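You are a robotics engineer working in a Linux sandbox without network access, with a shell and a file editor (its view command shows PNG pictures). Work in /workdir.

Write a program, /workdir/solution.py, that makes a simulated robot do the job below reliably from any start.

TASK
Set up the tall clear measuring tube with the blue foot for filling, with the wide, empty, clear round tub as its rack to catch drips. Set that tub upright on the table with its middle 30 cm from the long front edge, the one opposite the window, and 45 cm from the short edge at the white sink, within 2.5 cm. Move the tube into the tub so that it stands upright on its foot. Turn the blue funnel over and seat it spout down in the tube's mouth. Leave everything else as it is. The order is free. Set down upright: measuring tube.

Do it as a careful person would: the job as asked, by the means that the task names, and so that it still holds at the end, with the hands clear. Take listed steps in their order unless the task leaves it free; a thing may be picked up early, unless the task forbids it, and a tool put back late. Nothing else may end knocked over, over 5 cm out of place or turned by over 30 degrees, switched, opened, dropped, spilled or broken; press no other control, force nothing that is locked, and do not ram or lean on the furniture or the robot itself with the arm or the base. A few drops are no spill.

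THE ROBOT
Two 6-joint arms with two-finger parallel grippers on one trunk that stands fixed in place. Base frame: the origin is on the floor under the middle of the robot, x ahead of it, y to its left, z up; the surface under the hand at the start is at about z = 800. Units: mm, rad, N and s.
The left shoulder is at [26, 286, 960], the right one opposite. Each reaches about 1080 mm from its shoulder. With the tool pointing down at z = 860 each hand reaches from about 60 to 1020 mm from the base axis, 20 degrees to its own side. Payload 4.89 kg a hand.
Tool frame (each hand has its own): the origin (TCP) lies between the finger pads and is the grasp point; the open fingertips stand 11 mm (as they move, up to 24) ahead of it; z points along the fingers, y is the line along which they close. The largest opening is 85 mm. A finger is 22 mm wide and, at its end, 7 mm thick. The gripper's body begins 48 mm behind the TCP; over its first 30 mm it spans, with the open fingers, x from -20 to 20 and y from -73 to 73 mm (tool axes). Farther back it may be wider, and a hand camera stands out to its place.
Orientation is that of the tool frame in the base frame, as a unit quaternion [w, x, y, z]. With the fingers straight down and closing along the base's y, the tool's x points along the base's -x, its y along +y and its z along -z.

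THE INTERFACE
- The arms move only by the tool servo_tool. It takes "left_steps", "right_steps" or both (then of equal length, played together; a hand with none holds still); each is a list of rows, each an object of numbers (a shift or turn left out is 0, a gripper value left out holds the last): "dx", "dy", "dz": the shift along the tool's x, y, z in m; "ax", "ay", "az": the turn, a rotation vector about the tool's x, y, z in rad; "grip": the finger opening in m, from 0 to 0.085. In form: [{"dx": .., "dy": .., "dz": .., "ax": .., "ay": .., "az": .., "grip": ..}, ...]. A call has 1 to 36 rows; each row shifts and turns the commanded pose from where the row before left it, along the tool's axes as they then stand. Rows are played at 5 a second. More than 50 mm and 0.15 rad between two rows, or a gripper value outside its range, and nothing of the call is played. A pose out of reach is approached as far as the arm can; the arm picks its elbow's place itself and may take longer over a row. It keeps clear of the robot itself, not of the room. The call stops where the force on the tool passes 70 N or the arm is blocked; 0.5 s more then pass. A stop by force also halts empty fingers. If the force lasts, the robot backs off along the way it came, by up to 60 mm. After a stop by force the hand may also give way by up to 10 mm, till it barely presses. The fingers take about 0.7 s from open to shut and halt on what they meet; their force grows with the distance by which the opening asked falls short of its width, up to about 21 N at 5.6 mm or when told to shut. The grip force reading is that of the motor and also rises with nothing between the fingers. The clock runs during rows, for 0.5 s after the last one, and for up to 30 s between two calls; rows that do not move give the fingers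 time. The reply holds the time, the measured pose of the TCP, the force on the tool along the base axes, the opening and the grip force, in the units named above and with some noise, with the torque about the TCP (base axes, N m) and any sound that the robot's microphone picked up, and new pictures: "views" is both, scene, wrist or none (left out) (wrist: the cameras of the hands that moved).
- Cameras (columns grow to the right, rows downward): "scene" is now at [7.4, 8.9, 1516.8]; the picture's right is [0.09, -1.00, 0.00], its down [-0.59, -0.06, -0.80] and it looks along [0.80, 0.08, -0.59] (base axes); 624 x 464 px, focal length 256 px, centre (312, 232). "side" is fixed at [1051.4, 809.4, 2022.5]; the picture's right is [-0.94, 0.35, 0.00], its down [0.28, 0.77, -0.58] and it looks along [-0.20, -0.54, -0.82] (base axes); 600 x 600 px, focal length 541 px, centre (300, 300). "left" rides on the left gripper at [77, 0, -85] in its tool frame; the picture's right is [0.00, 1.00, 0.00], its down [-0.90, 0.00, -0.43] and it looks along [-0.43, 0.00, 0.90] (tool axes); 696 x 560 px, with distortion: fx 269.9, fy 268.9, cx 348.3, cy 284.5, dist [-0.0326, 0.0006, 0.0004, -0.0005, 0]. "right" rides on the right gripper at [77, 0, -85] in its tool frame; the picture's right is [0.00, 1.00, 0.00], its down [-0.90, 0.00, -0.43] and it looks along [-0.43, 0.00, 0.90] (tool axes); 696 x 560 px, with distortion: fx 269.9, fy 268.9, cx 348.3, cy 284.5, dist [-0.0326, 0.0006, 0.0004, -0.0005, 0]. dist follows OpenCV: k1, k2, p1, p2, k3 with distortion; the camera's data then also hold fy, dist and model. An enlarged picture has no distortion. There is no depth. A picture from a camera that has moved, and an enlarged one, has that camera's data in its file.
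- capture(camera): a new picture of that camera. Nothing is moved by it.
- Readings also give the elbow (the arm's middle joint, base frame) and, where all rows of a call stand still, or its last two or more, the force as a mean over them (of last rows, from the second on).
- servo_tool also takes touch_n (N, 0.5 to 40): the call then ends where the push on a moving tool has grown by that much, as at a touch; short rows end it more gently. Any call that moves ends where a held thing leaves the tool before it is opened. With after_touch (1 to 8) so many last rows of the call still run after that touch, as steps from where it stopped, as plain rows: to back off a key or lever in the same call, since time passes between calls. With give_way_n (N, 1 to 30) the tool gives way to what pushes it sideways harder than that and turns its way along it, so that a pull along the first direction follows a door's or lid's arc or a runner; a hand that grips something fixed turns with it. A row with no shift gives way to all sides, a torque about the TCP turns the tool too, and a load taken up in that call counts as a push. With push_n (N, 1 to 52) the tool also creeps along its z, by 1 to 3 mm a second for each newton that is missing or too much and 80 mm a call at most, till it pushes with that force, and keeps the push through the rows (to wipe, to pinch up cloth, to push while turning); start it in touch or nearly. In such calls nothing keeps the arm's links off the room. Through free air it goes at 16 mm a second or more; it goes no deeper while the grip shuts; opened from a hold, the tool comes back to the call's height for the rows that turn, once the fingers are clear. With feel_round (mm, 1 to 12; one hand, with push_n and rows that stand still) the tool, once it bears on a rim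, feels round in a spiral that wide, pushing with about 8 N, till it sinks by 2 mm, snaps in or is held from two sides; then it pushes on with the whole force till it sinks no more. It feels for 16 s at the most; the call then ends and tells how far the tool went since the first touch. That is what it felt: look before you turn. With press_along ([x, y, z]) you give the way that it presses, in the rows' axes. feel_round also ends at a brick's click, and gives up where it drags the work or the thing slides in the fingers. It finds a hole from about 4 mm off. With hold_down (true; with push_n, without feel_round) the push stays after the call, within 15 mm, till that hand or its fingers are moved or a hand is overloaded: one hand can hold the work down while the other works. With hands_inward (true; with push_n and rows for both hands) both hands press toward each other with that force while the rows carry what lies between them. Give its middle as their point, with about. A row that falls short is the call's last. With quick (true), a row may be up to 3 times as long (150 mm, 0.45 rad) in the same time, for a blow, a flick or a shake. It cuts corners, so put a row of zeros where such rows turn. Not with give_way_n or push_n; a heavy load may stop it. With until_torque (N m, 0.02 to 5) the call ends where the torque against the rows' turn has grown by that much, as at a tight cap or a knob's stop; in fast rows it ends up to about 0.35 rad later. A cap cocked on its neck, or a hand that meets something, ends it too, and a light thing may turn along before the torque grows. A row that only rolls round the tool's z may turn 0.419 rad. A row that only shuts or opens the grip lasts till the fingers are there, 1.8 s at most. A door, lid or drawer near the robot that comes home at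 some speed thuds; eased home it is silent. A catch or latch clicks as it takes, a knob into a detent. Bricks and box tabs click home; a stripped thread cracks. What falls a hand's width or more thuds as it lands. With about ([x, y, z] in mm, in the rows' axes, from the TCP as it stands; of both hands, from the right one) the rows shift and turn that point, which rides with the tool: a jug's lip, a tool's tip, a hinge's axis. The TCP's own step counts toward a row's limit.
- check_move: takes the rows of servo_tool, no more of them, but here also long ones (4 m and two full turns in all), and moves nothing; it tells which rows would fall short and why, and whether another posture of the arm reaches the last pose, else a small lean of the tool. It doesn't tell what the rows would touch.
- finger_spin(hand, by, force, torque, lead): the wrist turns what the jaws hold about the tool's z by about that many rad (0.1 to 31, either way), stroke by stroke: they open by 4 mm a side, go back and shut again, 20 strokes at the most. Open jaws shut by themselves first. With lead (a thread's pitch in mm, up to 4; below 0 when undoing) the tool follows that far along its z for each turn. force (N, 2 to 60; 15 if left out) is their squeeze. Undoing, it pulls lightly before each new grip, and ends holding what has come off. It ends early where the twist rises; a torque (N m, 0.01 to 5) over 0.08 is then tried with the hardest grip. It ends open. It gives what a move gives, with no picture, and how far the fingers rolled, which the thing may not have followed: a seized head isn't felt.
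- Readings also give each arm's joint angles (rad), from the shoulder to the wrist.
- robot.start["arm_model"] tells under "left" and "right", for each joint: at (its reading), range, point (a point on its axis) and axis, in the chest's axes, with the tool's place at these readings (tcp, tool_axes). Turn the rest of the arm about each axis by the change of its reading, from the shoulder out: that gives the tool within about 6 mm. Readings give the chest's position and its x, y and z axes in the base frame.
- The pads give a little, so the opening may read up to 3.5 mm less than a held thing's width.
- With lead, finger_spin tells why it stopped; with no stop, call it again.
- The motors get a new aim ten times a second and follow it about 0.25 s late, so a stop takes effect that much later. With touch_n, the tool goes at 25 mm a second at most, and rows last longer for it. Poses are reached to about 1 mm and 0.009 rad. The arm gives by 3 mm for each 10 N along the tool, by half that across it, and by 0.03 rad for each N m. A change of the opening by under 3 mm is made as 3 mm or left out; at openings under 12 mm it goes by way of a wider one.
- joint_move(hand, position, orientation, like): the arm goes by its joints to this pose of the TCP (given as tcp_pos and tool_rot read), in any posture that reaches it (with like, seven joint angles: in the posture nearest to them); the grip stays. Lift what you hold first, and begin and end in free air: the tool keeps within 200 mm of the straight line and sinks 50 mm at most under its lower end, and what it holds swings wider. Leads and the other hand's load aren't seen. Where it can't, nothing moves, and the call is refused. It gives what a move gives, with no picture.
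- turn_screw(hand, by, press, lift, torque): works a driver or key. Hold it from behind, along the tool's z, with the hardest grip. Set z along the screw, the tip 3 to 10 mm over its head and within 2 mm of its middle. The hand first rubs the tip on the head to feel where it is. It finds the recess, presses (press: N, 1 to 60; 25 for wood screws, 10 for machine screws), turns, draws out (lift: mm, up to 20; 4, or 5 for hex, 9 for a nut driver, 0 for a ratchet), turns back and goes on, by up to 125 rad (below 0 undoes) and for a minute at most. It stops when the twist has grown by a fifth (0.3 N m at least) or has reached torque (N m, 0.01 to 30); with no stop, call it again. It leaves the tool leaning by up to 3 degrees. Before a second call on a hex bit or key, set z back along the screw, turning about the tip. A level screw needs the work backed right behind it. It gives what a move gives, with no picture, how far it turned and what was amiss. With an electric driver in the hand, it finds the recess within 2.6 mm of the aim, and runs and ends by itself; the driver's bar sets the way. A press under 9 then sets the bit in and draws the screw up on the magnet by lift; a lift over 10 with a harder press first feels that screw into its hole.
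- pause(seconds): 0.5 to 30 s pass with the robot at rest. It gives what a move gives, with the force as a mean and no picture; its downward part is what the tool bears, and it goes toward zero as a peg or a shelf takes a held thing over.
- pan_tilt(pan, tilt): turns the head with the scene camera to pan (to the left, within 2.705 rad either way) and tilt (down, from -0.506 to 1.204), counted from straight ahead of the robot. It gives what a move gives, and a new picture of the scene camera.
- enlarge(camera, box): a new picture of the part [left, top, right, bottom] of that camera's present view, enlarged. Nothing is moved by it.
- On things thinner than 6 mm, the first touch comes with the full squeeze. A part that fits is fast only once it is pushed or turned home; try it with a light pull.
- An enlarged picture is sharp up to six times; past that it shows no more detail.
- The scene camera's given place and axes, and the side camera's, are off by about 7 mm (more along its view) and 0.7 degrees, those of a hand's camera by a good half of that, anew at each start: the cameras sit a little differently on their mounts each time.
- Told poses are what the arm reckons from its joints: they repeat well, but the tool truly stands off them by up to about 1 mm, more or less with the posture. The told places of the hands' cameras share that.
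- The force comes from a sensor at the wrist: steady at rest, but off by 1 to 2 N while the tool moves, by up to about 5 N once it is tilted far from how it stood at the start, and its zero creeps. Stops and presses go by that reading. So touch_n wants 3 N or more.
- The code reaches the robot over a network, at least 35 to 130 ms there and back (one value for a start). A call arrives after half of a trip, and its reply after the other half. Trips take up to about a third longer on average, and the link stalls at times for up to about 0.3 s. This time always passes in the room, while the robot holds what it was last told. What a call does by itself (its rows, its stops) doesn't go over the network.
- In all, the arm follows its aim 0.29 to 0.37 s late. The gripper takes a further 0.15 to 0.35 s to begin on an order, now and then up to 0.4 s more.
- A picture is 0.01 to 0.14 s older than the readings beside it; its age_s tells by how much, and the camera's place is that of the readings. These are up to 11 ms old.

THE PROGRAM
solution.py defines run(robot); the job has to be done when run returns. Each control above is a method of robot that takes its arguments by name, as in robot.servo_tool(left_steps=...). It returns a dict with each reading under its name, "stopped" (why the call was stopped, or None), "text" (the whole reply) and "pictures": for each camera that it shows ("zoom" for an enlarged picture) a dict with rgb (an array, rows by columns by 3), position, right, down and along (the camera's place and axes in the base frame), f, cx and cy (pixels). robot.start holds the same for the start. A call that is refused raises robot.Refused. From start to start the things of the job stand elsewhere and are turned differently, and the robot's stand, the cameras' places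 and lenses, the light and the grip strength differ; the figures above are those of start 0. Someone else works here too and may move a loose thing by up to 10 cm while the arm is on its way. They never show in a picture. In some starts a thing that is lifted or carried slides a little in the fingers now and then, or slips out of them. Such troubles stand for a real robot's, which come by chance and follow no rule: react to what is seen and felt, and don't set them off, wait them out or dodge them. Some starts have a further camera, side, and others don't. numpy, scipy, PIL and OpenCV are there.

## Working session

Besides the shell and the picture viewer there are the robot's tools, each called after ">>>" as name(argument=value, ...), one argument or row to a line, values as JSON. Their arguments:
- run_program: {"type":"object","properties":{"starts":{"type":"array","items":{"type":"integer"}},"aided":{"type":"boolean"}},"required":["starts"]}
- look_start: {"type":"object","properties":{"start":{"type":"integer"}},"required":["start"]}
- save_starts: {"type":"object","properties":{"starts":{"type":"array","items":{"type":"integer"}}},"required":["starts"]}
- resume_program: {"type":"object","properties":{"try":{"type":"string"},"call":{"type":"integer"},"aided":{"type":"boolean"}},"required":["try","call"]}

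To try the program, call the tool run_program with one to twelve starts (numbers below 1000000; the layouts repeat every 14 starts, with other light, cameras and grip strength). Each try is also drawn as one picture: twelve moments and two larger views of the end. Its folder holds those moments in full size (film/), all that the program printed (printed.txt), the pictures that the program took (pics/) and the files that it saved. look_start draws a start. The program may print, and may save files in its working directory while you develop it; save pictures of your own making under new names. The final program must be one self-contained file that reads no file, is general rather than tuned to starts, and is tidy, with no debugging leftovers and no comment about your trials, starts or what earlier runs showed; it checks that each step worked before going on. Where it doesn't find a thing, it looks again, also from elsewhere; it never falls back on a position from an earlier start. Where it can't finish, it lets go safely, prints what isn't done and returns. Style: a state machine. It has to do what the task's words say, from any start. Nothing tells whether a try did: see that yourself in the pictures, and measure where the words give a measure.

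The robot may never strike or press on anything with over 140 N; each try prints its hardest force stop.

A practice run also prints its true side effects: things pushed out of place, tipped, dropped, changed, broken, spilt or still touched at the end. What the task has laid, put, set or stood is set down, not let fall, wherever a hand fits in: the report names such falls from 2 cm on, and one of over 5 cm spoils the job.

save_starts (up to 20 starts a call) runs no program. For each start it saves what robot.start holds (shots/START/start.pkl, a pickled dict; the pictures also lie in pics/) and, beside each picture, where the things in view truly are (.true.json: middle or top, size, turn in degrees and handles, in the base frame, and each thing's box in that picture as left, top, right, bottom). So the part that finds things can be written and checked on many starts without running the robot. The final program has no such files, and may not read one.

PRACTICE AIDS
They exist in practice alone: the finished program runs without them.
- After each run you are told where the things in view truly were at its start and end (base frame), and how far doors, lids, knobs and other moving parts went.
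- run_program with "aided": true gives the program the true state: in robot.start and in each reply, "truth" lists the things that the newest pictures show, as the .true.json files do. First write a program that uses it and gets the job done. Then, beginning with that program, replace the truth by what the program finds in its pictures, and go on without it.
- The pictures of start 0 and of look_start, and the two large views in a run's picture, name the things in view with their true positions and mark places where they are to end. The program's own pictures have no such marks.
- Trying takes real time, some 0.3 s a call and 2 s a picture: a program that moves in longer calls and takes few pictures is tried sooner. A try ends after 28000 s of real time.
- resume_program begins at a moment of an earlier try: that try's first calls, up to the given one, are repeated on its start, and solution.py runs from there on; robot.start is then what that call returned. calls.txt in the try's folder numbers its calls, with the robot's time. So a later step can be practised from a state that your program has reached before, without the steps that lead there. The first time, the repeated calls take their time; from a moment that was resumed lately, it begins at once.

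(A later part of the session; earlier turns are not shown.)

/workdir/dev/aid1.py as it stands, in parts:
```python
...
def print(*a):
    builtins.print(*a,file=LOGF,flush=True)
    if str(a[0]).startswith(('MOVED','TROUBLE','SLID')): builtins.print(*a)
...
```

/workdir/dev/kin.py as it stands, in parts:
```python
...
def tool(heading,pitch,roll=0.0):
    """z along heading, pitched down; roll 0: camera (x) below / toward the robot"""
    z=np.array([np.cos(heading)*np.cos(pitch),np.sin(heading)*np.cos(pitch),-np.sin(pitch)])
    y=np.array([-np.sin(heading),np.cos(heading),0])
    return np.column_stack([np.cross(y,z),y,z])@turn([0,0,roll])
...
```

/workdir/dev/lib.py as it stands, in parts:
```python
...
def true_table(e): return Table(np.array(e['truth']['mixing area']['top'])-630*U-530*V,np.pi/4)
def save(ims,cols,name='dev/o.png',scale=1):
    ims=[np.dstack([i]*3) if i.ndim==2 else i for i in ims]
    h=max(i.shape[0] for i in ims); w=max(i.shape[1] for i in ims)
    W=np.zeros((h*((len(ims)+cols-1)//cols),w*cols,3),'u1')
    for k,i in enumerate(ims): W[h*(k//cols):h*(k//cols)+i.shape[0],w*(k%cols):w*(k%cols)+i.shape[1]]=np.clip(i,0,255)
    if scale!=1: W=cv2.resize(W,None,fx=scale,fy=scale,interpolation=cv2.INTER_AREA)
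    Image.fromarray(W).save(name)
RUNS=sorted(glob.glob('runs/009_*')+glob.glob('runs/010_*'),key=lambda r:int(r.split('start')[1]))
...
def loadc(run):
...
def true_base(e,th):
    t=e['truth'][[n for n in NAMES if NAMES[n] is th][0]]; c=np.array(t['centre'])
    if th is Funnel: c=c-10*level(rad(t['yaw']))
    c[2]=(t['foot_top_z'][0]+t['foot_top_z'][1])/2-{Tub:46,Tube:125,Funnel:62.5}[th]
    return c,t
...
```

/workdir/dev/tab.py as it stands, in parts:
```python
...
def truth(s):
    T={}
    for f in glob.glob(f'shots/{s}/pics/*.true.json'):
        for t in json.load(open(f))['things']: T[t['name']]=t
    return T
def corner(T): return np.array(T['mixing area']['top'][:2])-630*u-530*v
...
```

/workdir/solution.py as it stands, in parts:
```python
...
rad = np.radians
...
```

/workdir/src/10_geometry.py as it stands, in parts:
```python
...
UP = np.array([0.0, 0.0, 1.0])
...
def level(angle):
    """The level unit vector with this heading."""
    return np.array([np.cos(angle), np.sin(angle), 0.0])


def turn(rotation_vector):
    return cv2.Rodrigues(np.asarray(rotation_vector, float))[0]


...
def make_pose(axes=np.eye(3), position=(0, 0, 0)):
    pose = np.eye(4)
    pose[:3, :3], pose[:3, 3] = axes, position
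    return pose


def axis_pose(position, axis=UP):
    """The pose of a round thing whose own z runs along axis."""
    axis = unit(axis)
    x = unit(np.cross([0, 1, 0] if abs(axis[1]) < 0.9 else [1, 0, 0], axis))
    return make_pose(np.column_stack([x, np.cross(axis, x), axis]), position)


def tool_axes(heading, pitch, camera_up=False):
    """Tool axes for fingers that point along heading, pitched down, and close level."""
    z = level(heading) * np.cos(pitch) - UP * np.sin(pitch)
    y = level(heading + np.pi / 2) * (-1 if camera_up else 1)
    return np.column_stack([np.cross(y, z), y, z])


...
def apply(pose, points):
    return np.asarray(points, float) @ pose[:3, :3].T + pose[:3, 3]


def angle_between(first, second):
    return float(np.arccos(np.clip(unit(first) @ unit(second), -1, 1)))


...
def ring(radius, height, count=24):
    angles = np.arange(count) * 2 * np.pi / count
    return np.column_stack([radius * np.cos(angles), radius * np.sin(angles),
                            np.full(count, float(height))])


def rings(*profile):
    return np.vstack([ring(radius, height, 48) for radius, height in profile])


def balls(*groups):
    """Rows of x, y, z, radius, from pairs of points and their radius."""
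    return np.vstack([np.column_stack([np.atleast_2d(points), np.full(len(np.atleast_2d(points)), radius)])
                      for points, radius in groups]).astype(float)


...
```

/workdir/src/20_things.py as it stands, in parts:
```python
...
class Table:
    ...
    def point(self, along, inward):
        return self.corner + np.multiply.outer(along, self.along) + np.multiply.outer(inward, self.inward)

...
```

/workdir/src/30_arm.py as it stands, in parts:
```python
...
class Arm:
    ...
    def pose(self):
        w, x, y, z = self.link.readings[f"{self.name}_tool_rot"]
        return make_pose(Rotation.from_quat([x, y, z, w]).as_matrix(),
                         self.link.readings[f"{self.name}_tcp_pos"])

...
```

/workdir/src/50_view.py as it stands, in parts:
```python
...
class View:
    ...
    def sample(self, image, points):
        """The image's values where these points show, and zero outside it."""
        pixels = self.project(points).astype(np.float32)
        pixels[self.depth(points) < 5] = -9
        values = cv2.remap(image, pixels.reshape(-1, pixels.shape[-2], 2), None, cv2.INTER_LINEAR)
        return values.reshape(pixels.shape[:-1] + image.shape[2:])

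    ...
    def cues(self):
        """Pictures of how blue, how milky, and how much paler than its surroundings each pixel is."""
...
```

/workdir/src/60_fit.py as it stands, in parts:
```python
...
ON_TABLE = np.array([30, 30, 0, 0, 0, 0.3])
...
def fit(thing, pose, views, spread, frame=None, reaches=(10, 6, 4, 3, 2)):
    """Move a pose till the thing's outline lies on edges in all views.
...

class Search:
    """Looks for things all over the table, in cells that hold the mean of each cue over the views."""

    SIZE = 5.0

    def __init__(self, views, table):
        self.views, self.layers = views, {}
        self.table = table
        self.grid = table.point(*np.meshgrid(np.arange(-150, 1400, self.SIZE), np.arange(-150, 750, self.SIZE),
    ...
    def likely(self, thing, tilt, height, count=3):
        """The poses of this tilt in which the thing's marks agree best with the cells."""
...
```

```bash
cd /workdir; cat > dev/t17.py <<'E'
exec(open('dev/lib.py').read())
H={Tub:46,Tube:125,Funnel:62.5}
res={}
for r in RUNS:
    log=loadc(r)
    for th in (Tub,Tube,Funnel):
        es=[e for e in log if e['tag']=='at_'+th.name]
        if not es: continue
        e=es[-1]; c,_=true_base(e,th); c[2]=800
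        in_hand=np.linalg.inv(e['view'].tool)@axis_pose(c)
        for tag in ('gripped','lifted','above','near'):
            es=[e for e in log if e['tag']==tag+'_'+th.name]
            if not es: continue
            e=es[-1]; v=e['view']; _,t=true_base(e,th)
            f=fit(th,v.tool@in_hand,[v],BETWEEN_FINGERS,v.tool)
            d=apply(f.pose,UP*H[th])-t['centre']; d0=apply(v.tool@in_hand,UP*H[th])-t['centre']
            res.setdefault((th.name,tag),[]).append([np.hypot(*d[:2]),d[2],np.degrees(angle_between(f.pose[:3,2],UP)),t['tilt'],f.quality*100,f.seen,np.hypot(*d0[:2]),d0[2]])
for k,v in res.items():
    v=np.array(v); print(k,'seen',v[:,5].min(),'q',v[:,4].round().astype(int),'\n  dxy',v[:,0],'\n  dz ',v[:,1],'\n  tilt',v[:,2].round().astype(int),'\n  true',v[:,3].astype(int))
E
python3 dev/t17.py
```

```text
('tub', 'gripped') seen 66.0 q [78 82 80 92 75 75 75 98 73 88 53 74 80] 
  dxy [0.5 5.9 3.7 0.4 3.3 3.3 3.7 1.3 3.7 2.4 2.8 3.5 0.8] 
  dz  [-0.8 -6.3 -2.1 -0.8 -2.3 -0.1 -3.9 -0.2 -2.   0.2 -7.2 -0.5 -0.2] 
  tilt [0 3 2 2 2 3 1 1 3 1 2 0 1] 
  true [0 3 2 0 0 0 3 0 0 0 4 0 0]
('tub', 'lifted') seen 66.0 q [79 68 79 92 86 82 54 90 70 86 50 73] 
  dxy [0.9 6.1 5.  0.2 3.8 3.7 6.3 1.4 2.7 2.5 3.1 0.6] 
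  dz  [ 0.1 -3.8 -1.2 -0.7 -3.4 -3.  -5.7  0.2 -0.4 -0.8 -5.  -1.8] 
  tilt [1 2 2 2 1 1 2 1 3 1 2 2] 
  true [2 3 2 1 1 1 3 1 1 1 4 1]
('tub', 'above') seen 66.0 q [64 78 79 65 77 82 80 79 82 60 88] 
  dxy [2.1 5.7 1.6 3.5 4.5 6.2 1.7 4.4 2.7 2.1 1.7] 
  dz  [ 4.9 -7.4  3.8 -3.7 -2.3 -6.9  0.6 -3.7 -0.1 -6.4 -0.7] 
  tilt [3 2 1 1 2 2 0 2 1 2 1] 
  true [1 3 1 1 1 3 0 1 1 4 1]
('tub', 'near') seen 65.0 q [73 65 94 71 79 81 93 78 87 62 85] 
  dxy [ 1.1 15.   1.2  3.8  3.6  4.5  1.7  4.1  2.6  6.8  1.3] 
  dz  [-0.9 -0.8 -1.  -5.  -3.3 -4.1 -0.  -4.  -0.2 -3.  -1.2] 
  tilt [1 2 3 1 1 1 0 1 0 0 1] 
  true [1 3 1 1 1 3 0 1 1 4 1]
('tube', 'gripped') seen 121.0 q [93 87 86 82 88 88 92 87 88 86 90] 
  dxy [0.9 0.4 1.6 1.9 2.  1.2 1.6 0.8 1.3 0.9 3. ] 
  dz  [-1.6 -0.8 -1.1 -2.1 -1.6 -1.7 -2.5  0.5 -3.2 -5.  -3.3] 
  tilt [0 0 0 1 0 0 1 0 0 1 0] 
  true [0 0 0 0 0 0 0 0 0 0 0]
('tube', 'lifted') seen 120.0 q [91 85 84 84 86 87 91 80 85 89 91] 
  dxy [1.2 1.2 1.5 0.7 1.9 1.4 1.2 0.8 1.9 1.4 3.8] 
  dz  [-5.6 -2.1 -4.7 -4.1 -2.8 -4.5 -1.1 -0.9 -1.6 -5.5 -4.4] 
  tilt [1 0 1 1 0 2 1 0 0 1 1] 
  true [0 0 1 0 0 1 1 0 0 0 1]
('tube', 'above') seen 122.0 q [86 85 76 84 74 87 87 87 69 85 71] 
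  dxy [0.5 0.9 0.9 0.4 1.1 1.  1.  0.7 2.4 1.5 2.3] 
  dz  [-0.8 -0.6 -1.1 -2.4 -0.4 -1.4  0.6 -0.1 -1.6 -3.1 -4.5] 
  tilt [0 0 0 1 1 0 0 1 1 0 1] 
  true [0 0 0 0 1 0 0 1 1 0 0]
('tube', 'near') seen 119.0 q [88 86 81 86 74 89 90 87 73 87 73] 
  dxy [1.3 0.9 1.4 0.8 1.5 1.  1.5 0.2 1.8 1.6 2.7] 
  dz  [ 0.8  0.9 -0.3 -2.6 -0.7 -0.5 -0.1  0.9 -0.4 -1.5 -2.6] 
  tilt [0 1 0 0 1 0 0 1 1 0 1] 
  true [0 0 0 0 1 0 0 1 0 0 0]
('funnel', 'gripped') seen 28.0 q [100 100  99 100 100 100 100 100 100 100 100] 
  dxy [ 8.8 10.2  8.4  8.1 10.4  9.2 10.7 10.2  8.8 11.2  8.2] 
  dz  [ 0.4  1.2 -1.   2.1  2.6  1.4  1.3  1.4 -1.3 -0.1 -0.7] 
  tilt [2 1 2 2 2 1 1 1 1 1 2] 
  true [0 0 0 0 0 0 0 0 0 0 0]
('funnel', 'lifted') seen 28.0 q [100 100 100 100 100 100 100 100 100  99 100] 
  dxy [ 9.1 10.2  7.7  9.2 10.5  9.8 11.3  9.4  8.3 10.6  8.7] 
  dz  [ 0.4  0.1 -0.8  0.7  3.1  2.3  1.2  1.9 -1.2  0.4 -0.5] 
  tilt [2 0 1 2 2 1 1 1 2 1 2] 
  true [1 0 0 0 0 1 0 0 0 0 0]
('funnel', 'above') seen 20.0 q [83 83 75 88 86 94 86 86 92 96 95] 
  dxy [12.8  9.8 11.9 13.1  5.9 11.1  8.8  7.4 11.8  8.3  7. ] 
  dz  [0.9 2.8 0.  0.2 2.8 1.1 2.5 0.5 1.8 1.4 3.7] 
  tilt [180 179 179 180 178 178 178 178 178 177 178] 
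  true [180 180 180 180 179 180 180 180 180 180 180]
('funnel', 'near') seen 16.0 q [76 87 73 94 73 83 85 90 79 92 80] 
  dxy [ 8.3 12.  12.   8.4 11.7  9.4 11.4 12.3  8.1 10.9 10.9] 
  dz  [ 3.3  6.5 -0.2  2.9  3.5  4.3  3.5  3.5  5.5  2.6  2. ] 
  tilt [177 179 179 179 179 179 178 179 177 176 178] 
  true [180 180 180 179 179 180 180 180 179 180 180]
```

```bash
cd /workdir
cat > dev/t18.py <<'E'
exec(open('dev/lib.py').read())
ims=[]
for r in (RUNS[0],RUNS[9]):
    log=loadc(r); es=[e for e in log if e['tag'] in ('survey','start') and e['cam']!='scene']; vs=[e['view'] for e in es]
    T=true_table(es[0]); g=T.point(*np.meshgrid(np.arange(0,1100,2.5),np.arange(0,700,2.5)))
    C=np.array([v.sample(v.log_colour-v.cast,g) for v in vs]); M=np.array([(v.sample(v.free,g)>.99)&(np.linalg.norm(g-v.position,axis=-1)<850) for v in vs])
    C[~M]=np.nan; ims.append(np.nan_to_num(np.exp(np.nanmedian(C,0))*120))
    for z in (40,78):
        P=np.array([v.sample(v.cues['pale'],g+UP*z) for v in vs]); P[np.array([v.sample(v.free,g+UP*z)<.99 for v in vs])]=np.nan
        ims.append(np.nan_to_num(np.nanpercentile(P,25,axis=0))*400)
save(ims,3,scale=1.2)
E
python3 dev/t18.py 2>/dev/null
```

```text
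(no output)
```

View /workdir/dev/o.png

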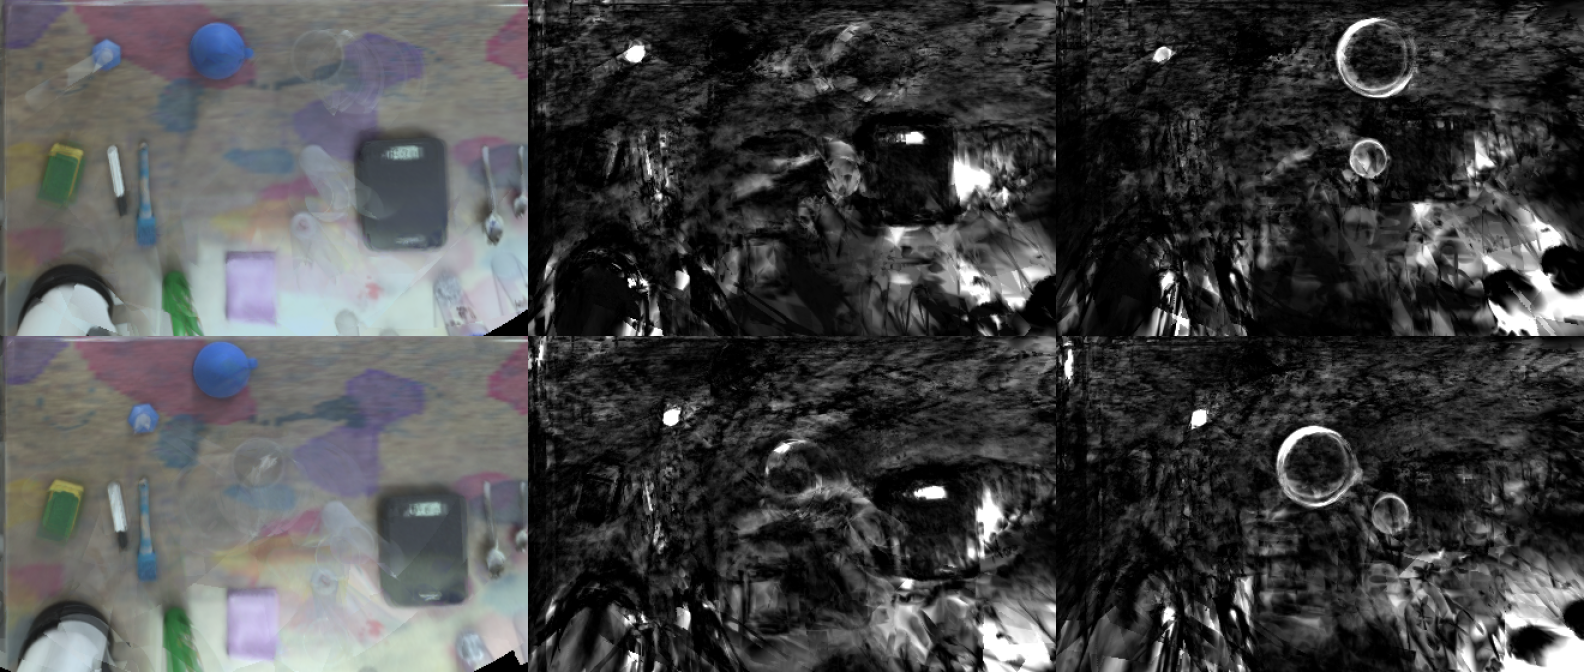

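```bash
cd /workdir; cp -r src dev/src_v1; cat > src/20_things.py <<'E'


# ---------------------------------------------------------------- the things
# Each has its own frame: z is its axis, and the origin lies on the face that it first stands on.
#   bulk    balls that cover it
#   parts   convex parts, as points, each with the cue that sets it off from what lies behind
#   marks   points in and around it, with the cue that is strong (+) or weak (-) there
#   rests   the ways it can lie on the table: the tilt in degrees, and the height of its origin
#   middle  its centre of weight

TABLE_Z = 800.0
GOAL_FROM_SINK_EDGE, GOAL_FROM_FRONT_EDGE = 450.0, 300.0
HEADINGS = rad(np.arange(0, 360, 10))


class Tub:
    name = "tub"
    floor, floor_radius = 4.0, 53.0
    opening, held_widths = 44.0, (3.0, 24.0)
    middle = 40 * UP
    bulk = balls((ring(72, 82, 20), 13), (ring(60, 50, 14), 14), (ring(44, 14, 12), 14))
    parts = [("milky", rings((76.5, 92), (80, 84), (80, 82)))]
    marks = [("pale", ring(76, 86, 48), 1), ("pale", rings((92, 86), (56, 86)), -1), ("red", ring(30, 40, 8), -1)]
    rests = [(0, 0), (72, 50), (180, 92)]

    @staticmethod
    def grasps():
        """Pinches of the rim, the pads along the sloping wall, with their costs."""
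        slope = rad(8)
        for angle, side, lean in itertools.product(HEADINGS, (1, -1), rad([0, -18, 18, -35, 35])):
            out = level(angle)
            z = -np.cos(slope) * UP - np.sin(slope) * out
            y = side * (np.cos(slope) * out - np.sin(slope) * UP)
            axes = np.column_stack([np.cross(y, z), y, z]) @ turn([0, lean, 0])
            yield make_pose(axes, 74 * out + 80 * UP), 1.5 * abs(lean)


class Tube:
    name = "tube"
    height, foot_radius = 250.0, 33.0
    opening, held_widths = 80.0, (24.0, 36.0)
    middle = 90 * UP
    bulk = balls((np.outer(np.arange(20, 241, 20), UP), 17), (ring(22, 11, 6), 11))
    parts = [("blue", rings((29.5, 0), (29.5, 5))), ("milky", rings((15.5, 5), (15.5, 250)))]
    marks = [("blue", ring(23, 4, 12), 1), ("blue", ring(42, 4, 12), -1),
             ("pale", np.outer(np.arange(50, 250, 20), UP), 0.5),
             ("pale", np.vstack([ring(30, z, 6) for z in range(50, 250, 40)]), -0.5)]
    rests = [(0, 0), (93, 28.5)]

    @staticmethod
    def grasps():
        """Grips that slant toward the foot, so that the hand's camera sees it, with their costs."""
        for angle, (height, pitch, cost) in itertools.product(
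                HEADINGS, ((220, 60, 0.0), (220, 45, 0.5), (220, 30, 1.0), (150, 30, 1.5), (150, 15, 1.8))):
            yield make_pose(tool_axes(angle, rad(pitch)), height * UP), cost


class Funnel:
    name = "funnel"
    seat = 63.0
    opening, held_widths = 64.0, (9.0, 26.0)
    middle = 30 * UP
    tip = 124 * UP
    bulk = balls((ring(50, 12, 14), 12), (ring(26, 32, 8), 14), ((0, 0, 52), 18),
                 (np.outer([75, 90, 105, 118], UP), 9))
    parts = [("blue", rings((57, 0), (57, 4.5), (8.5, 69.5))), ("blue", rings((8.5, 69.5), (5.5, 123.5)))]
    marks = [("blue", np.vstack([ring(48, 4, 16), ring(28, 32, 8), np.outer([55, 70, 85, 100, 115], UP)]), 1),
             ("blue", np.vstack([ring(70, 4, 16), ring(30, 100, 8)]), -1)]
    rests = [(0, 0), (113, 54)]

    @staticmethod
    def grasps():
        """Grips across the root of the spout, with the hand's camera on the side of the tip."""
        for angle in HEADINGS:
            yield make_pose(tool_axes(angle, rad(8), True), 85 * UP), 0.0


class Cup:
    """The small clear cups are no part of the job; they are found only to keep off them."""
    bulk = balls((np.outer([25, 55], UP), 34), (ring(28, 72, 8), 11))
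    parts = [("milky", rings((25, 0), (37, 80)))]
    marks = [("pale", ring(35, 78, 24), 1), ("pale", ring(50, 78, 24), -1)]


class Table:
    """The table's corner at the sink, and the directions of the front and the sink edge from it."""

    def __init__(self, corner, heading):
        self.corner = np.array([corner[0], corner[1], TABLE_Z])
        self.heading = heading
        self.along, self.inward = level(heading), level(heading - np.pi / 2)

    def point(self, along, inward):
        return self.corner + np.multiply.outer(along, self.along) + np.multiply.outer(inward, self.inward)

    def coordinates(self, points):
        offset = np.asarray(points) - self.corner
        return offset @ self.along, offset @ self.inward

    @property
    def goal(self):
        return self.point(GOAL_FROM_SINK_EDGE, GOAL_FROM_FRONT_EDGE)
E
cat >> src/60_fit.py <<'E'

    def fits(self, thing, rests):
        """The fits that begin at the likely poses and end where the marks still speak for the thing."""
        found = [fit(thing, pose, self.views, ON_TABLE) for rest in rests for pose in self.likely(thing, *rest)]
        return [one for one in found if likeness(thing, one.pose, self.views) > 0.1]
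E
python3 - <<'E'
s=open('/workdir/src/60_fit.py').read()
s=s.replace('''class Search:''','''def likeness(thing, pose, views):
    """How well the cues agree with the thing's marks at this pose."""
    score = 0.0
    for cue, points, weight in thing.marks:
        points = apply(pose, points)[None]
        total = sum(view.sample(view.cues[cue] * view.free, points).sum() for view in views)
        score += weight * total / (1 + sum(view.sample(view.free, points).sum() for view in views))
    return score


class Search:''')
open('/workdir/src/60_fit.py','w').write(s)
E
cat > dev/t16.py <<'E'
exec(open('dev/lib.py').read())
for r in RUNS:
    log=loadc(r); es=[e for e in log if e['tag'] in ('survey','start') and e['cam']!='scene']; vs=[e['view'] for e in es]; T=true_table(es[0])
    S=Search(vs,T); out=r[-8:]; t=time.time()
    for th in (Tub,Tube,Funnel,Cup):
        out+=' | '
        for p in S.likely(th,0,0,2 if th is not Cup else 4):
            f=fit(th,p,vs,ON_TABLE); out+=' %d/%d'%(f.quality*100,100*likeness(th,f.pose,vs))
            if th is Cup: out+='@%d,%d'%T.coordinates(f.pose[:3,3])
    print(out)
E
python3 dev/t16.py; python3 - <<'E'
import sys; sys.path.insert(0,'/workdir/dev'); import os; os.chdir('/workdir')
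from tab import *
for s in (1,10):
    T=truth(s); C=corner(T)
    print([(n,int((np.array(t['centre'][:2])-C)@u),int((np.array(t['centre'][:2])-C)@v),t['size']) for n,t in T.items() if 'centre' in t])
E
```

```text
9_start1 |  96/58 18/11 |  86/82 27/37 |  95/80 44/74 |  82/38@649,327 52/8@1363,223 22/8@284,703 35/17@1035,474
9_start2 |  93/43 30/8 |  81/79 25/42 |  95/81 14/30 |  80/36@649,321 53/8@1360,228 34/18@1231,273 31/13@849,138
0_start3 |  93/40 44/10 |  87/85 29/41 |  96/81 52/77 |  68/28@682,368 31/11@951,708 37/9@1016,711 35/8@1317,703
0_start4 |  96/46 43/7 |  88/78 27/37 |  95/82 49/75 |  68/29@695,369 33/14@941,701 55/9@1367,232 34/15@363,709
0_start5 |  96/49 35/15 |  85/89 31/38 |  95/81 84/78 |  82/40@650,323 62/12@1362,229 34/19@1226,271 32/9@1316,701
0_start6 |  95/50 27/10 |  81/88 26/38 |  94/78 30/55 |  81/37@695,368 32/8@947,703 40/10@1316,707 43/5@1358,239
9_start7 |  94/45 37/7 |  76/82 29/33 |  94/78 26/46 |  32/12@980,703 33/8@1305,699 60/22@703,370 35/17@1229,271
0_start8 |  95/47 25/11 |  92/82 28/34 |  93/73 19/40 |  72/28@700,370 34/7@947,704 64/13@1369,232 26/4@1022,703
0_start9 |  96/50 35/9 |  90/87 27/36 |  93/76 27/43 |  78/32@679,368 26/13@941,713 31/11@1309,701 54/6@1370,230
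_start10 |  93/59 24/9 |  94/86 20/36 |  92/75 15/19 |  75/36@694,368 30/14@956,705 37/10@1313,705 28/8@458,710
_start11 |  94/42 29/12 |  90/82 27/37 |  97/79 92/79 |  28/14@950,706 25/22@907,88 61/24@699,369 49/11@1369,233
_start12 |  94/46 89/9 |  82/88 24/29 |  94/80 28/51 |  78/39@650,329 28/10@937,706 26/7@875,123 36/14@1360,261
_start13 |  96/47 21/8 |  90/85 26/38 |  95/80 29/67 |  85/45@649,323 56/12@1358,231 38/9@1308,704 24/8@868,110
[('clean dye tub', 661, 117, [147.0, 147.0, 92.0]), ('measuring cylinder', 220, 113, [66.0, 57.0, 250.0]), ('funnel', 459, 105, [135.0, 115.0, 125.0])]
[('clean dye tub', 535, 266, [147.0, 147.0, 92.0]), ('measuring cylinder', 296, 170, [66.0, 57.0, 250.0]), ('funnel', 467, 67, [135.0, 115.0, 125.0])]
```

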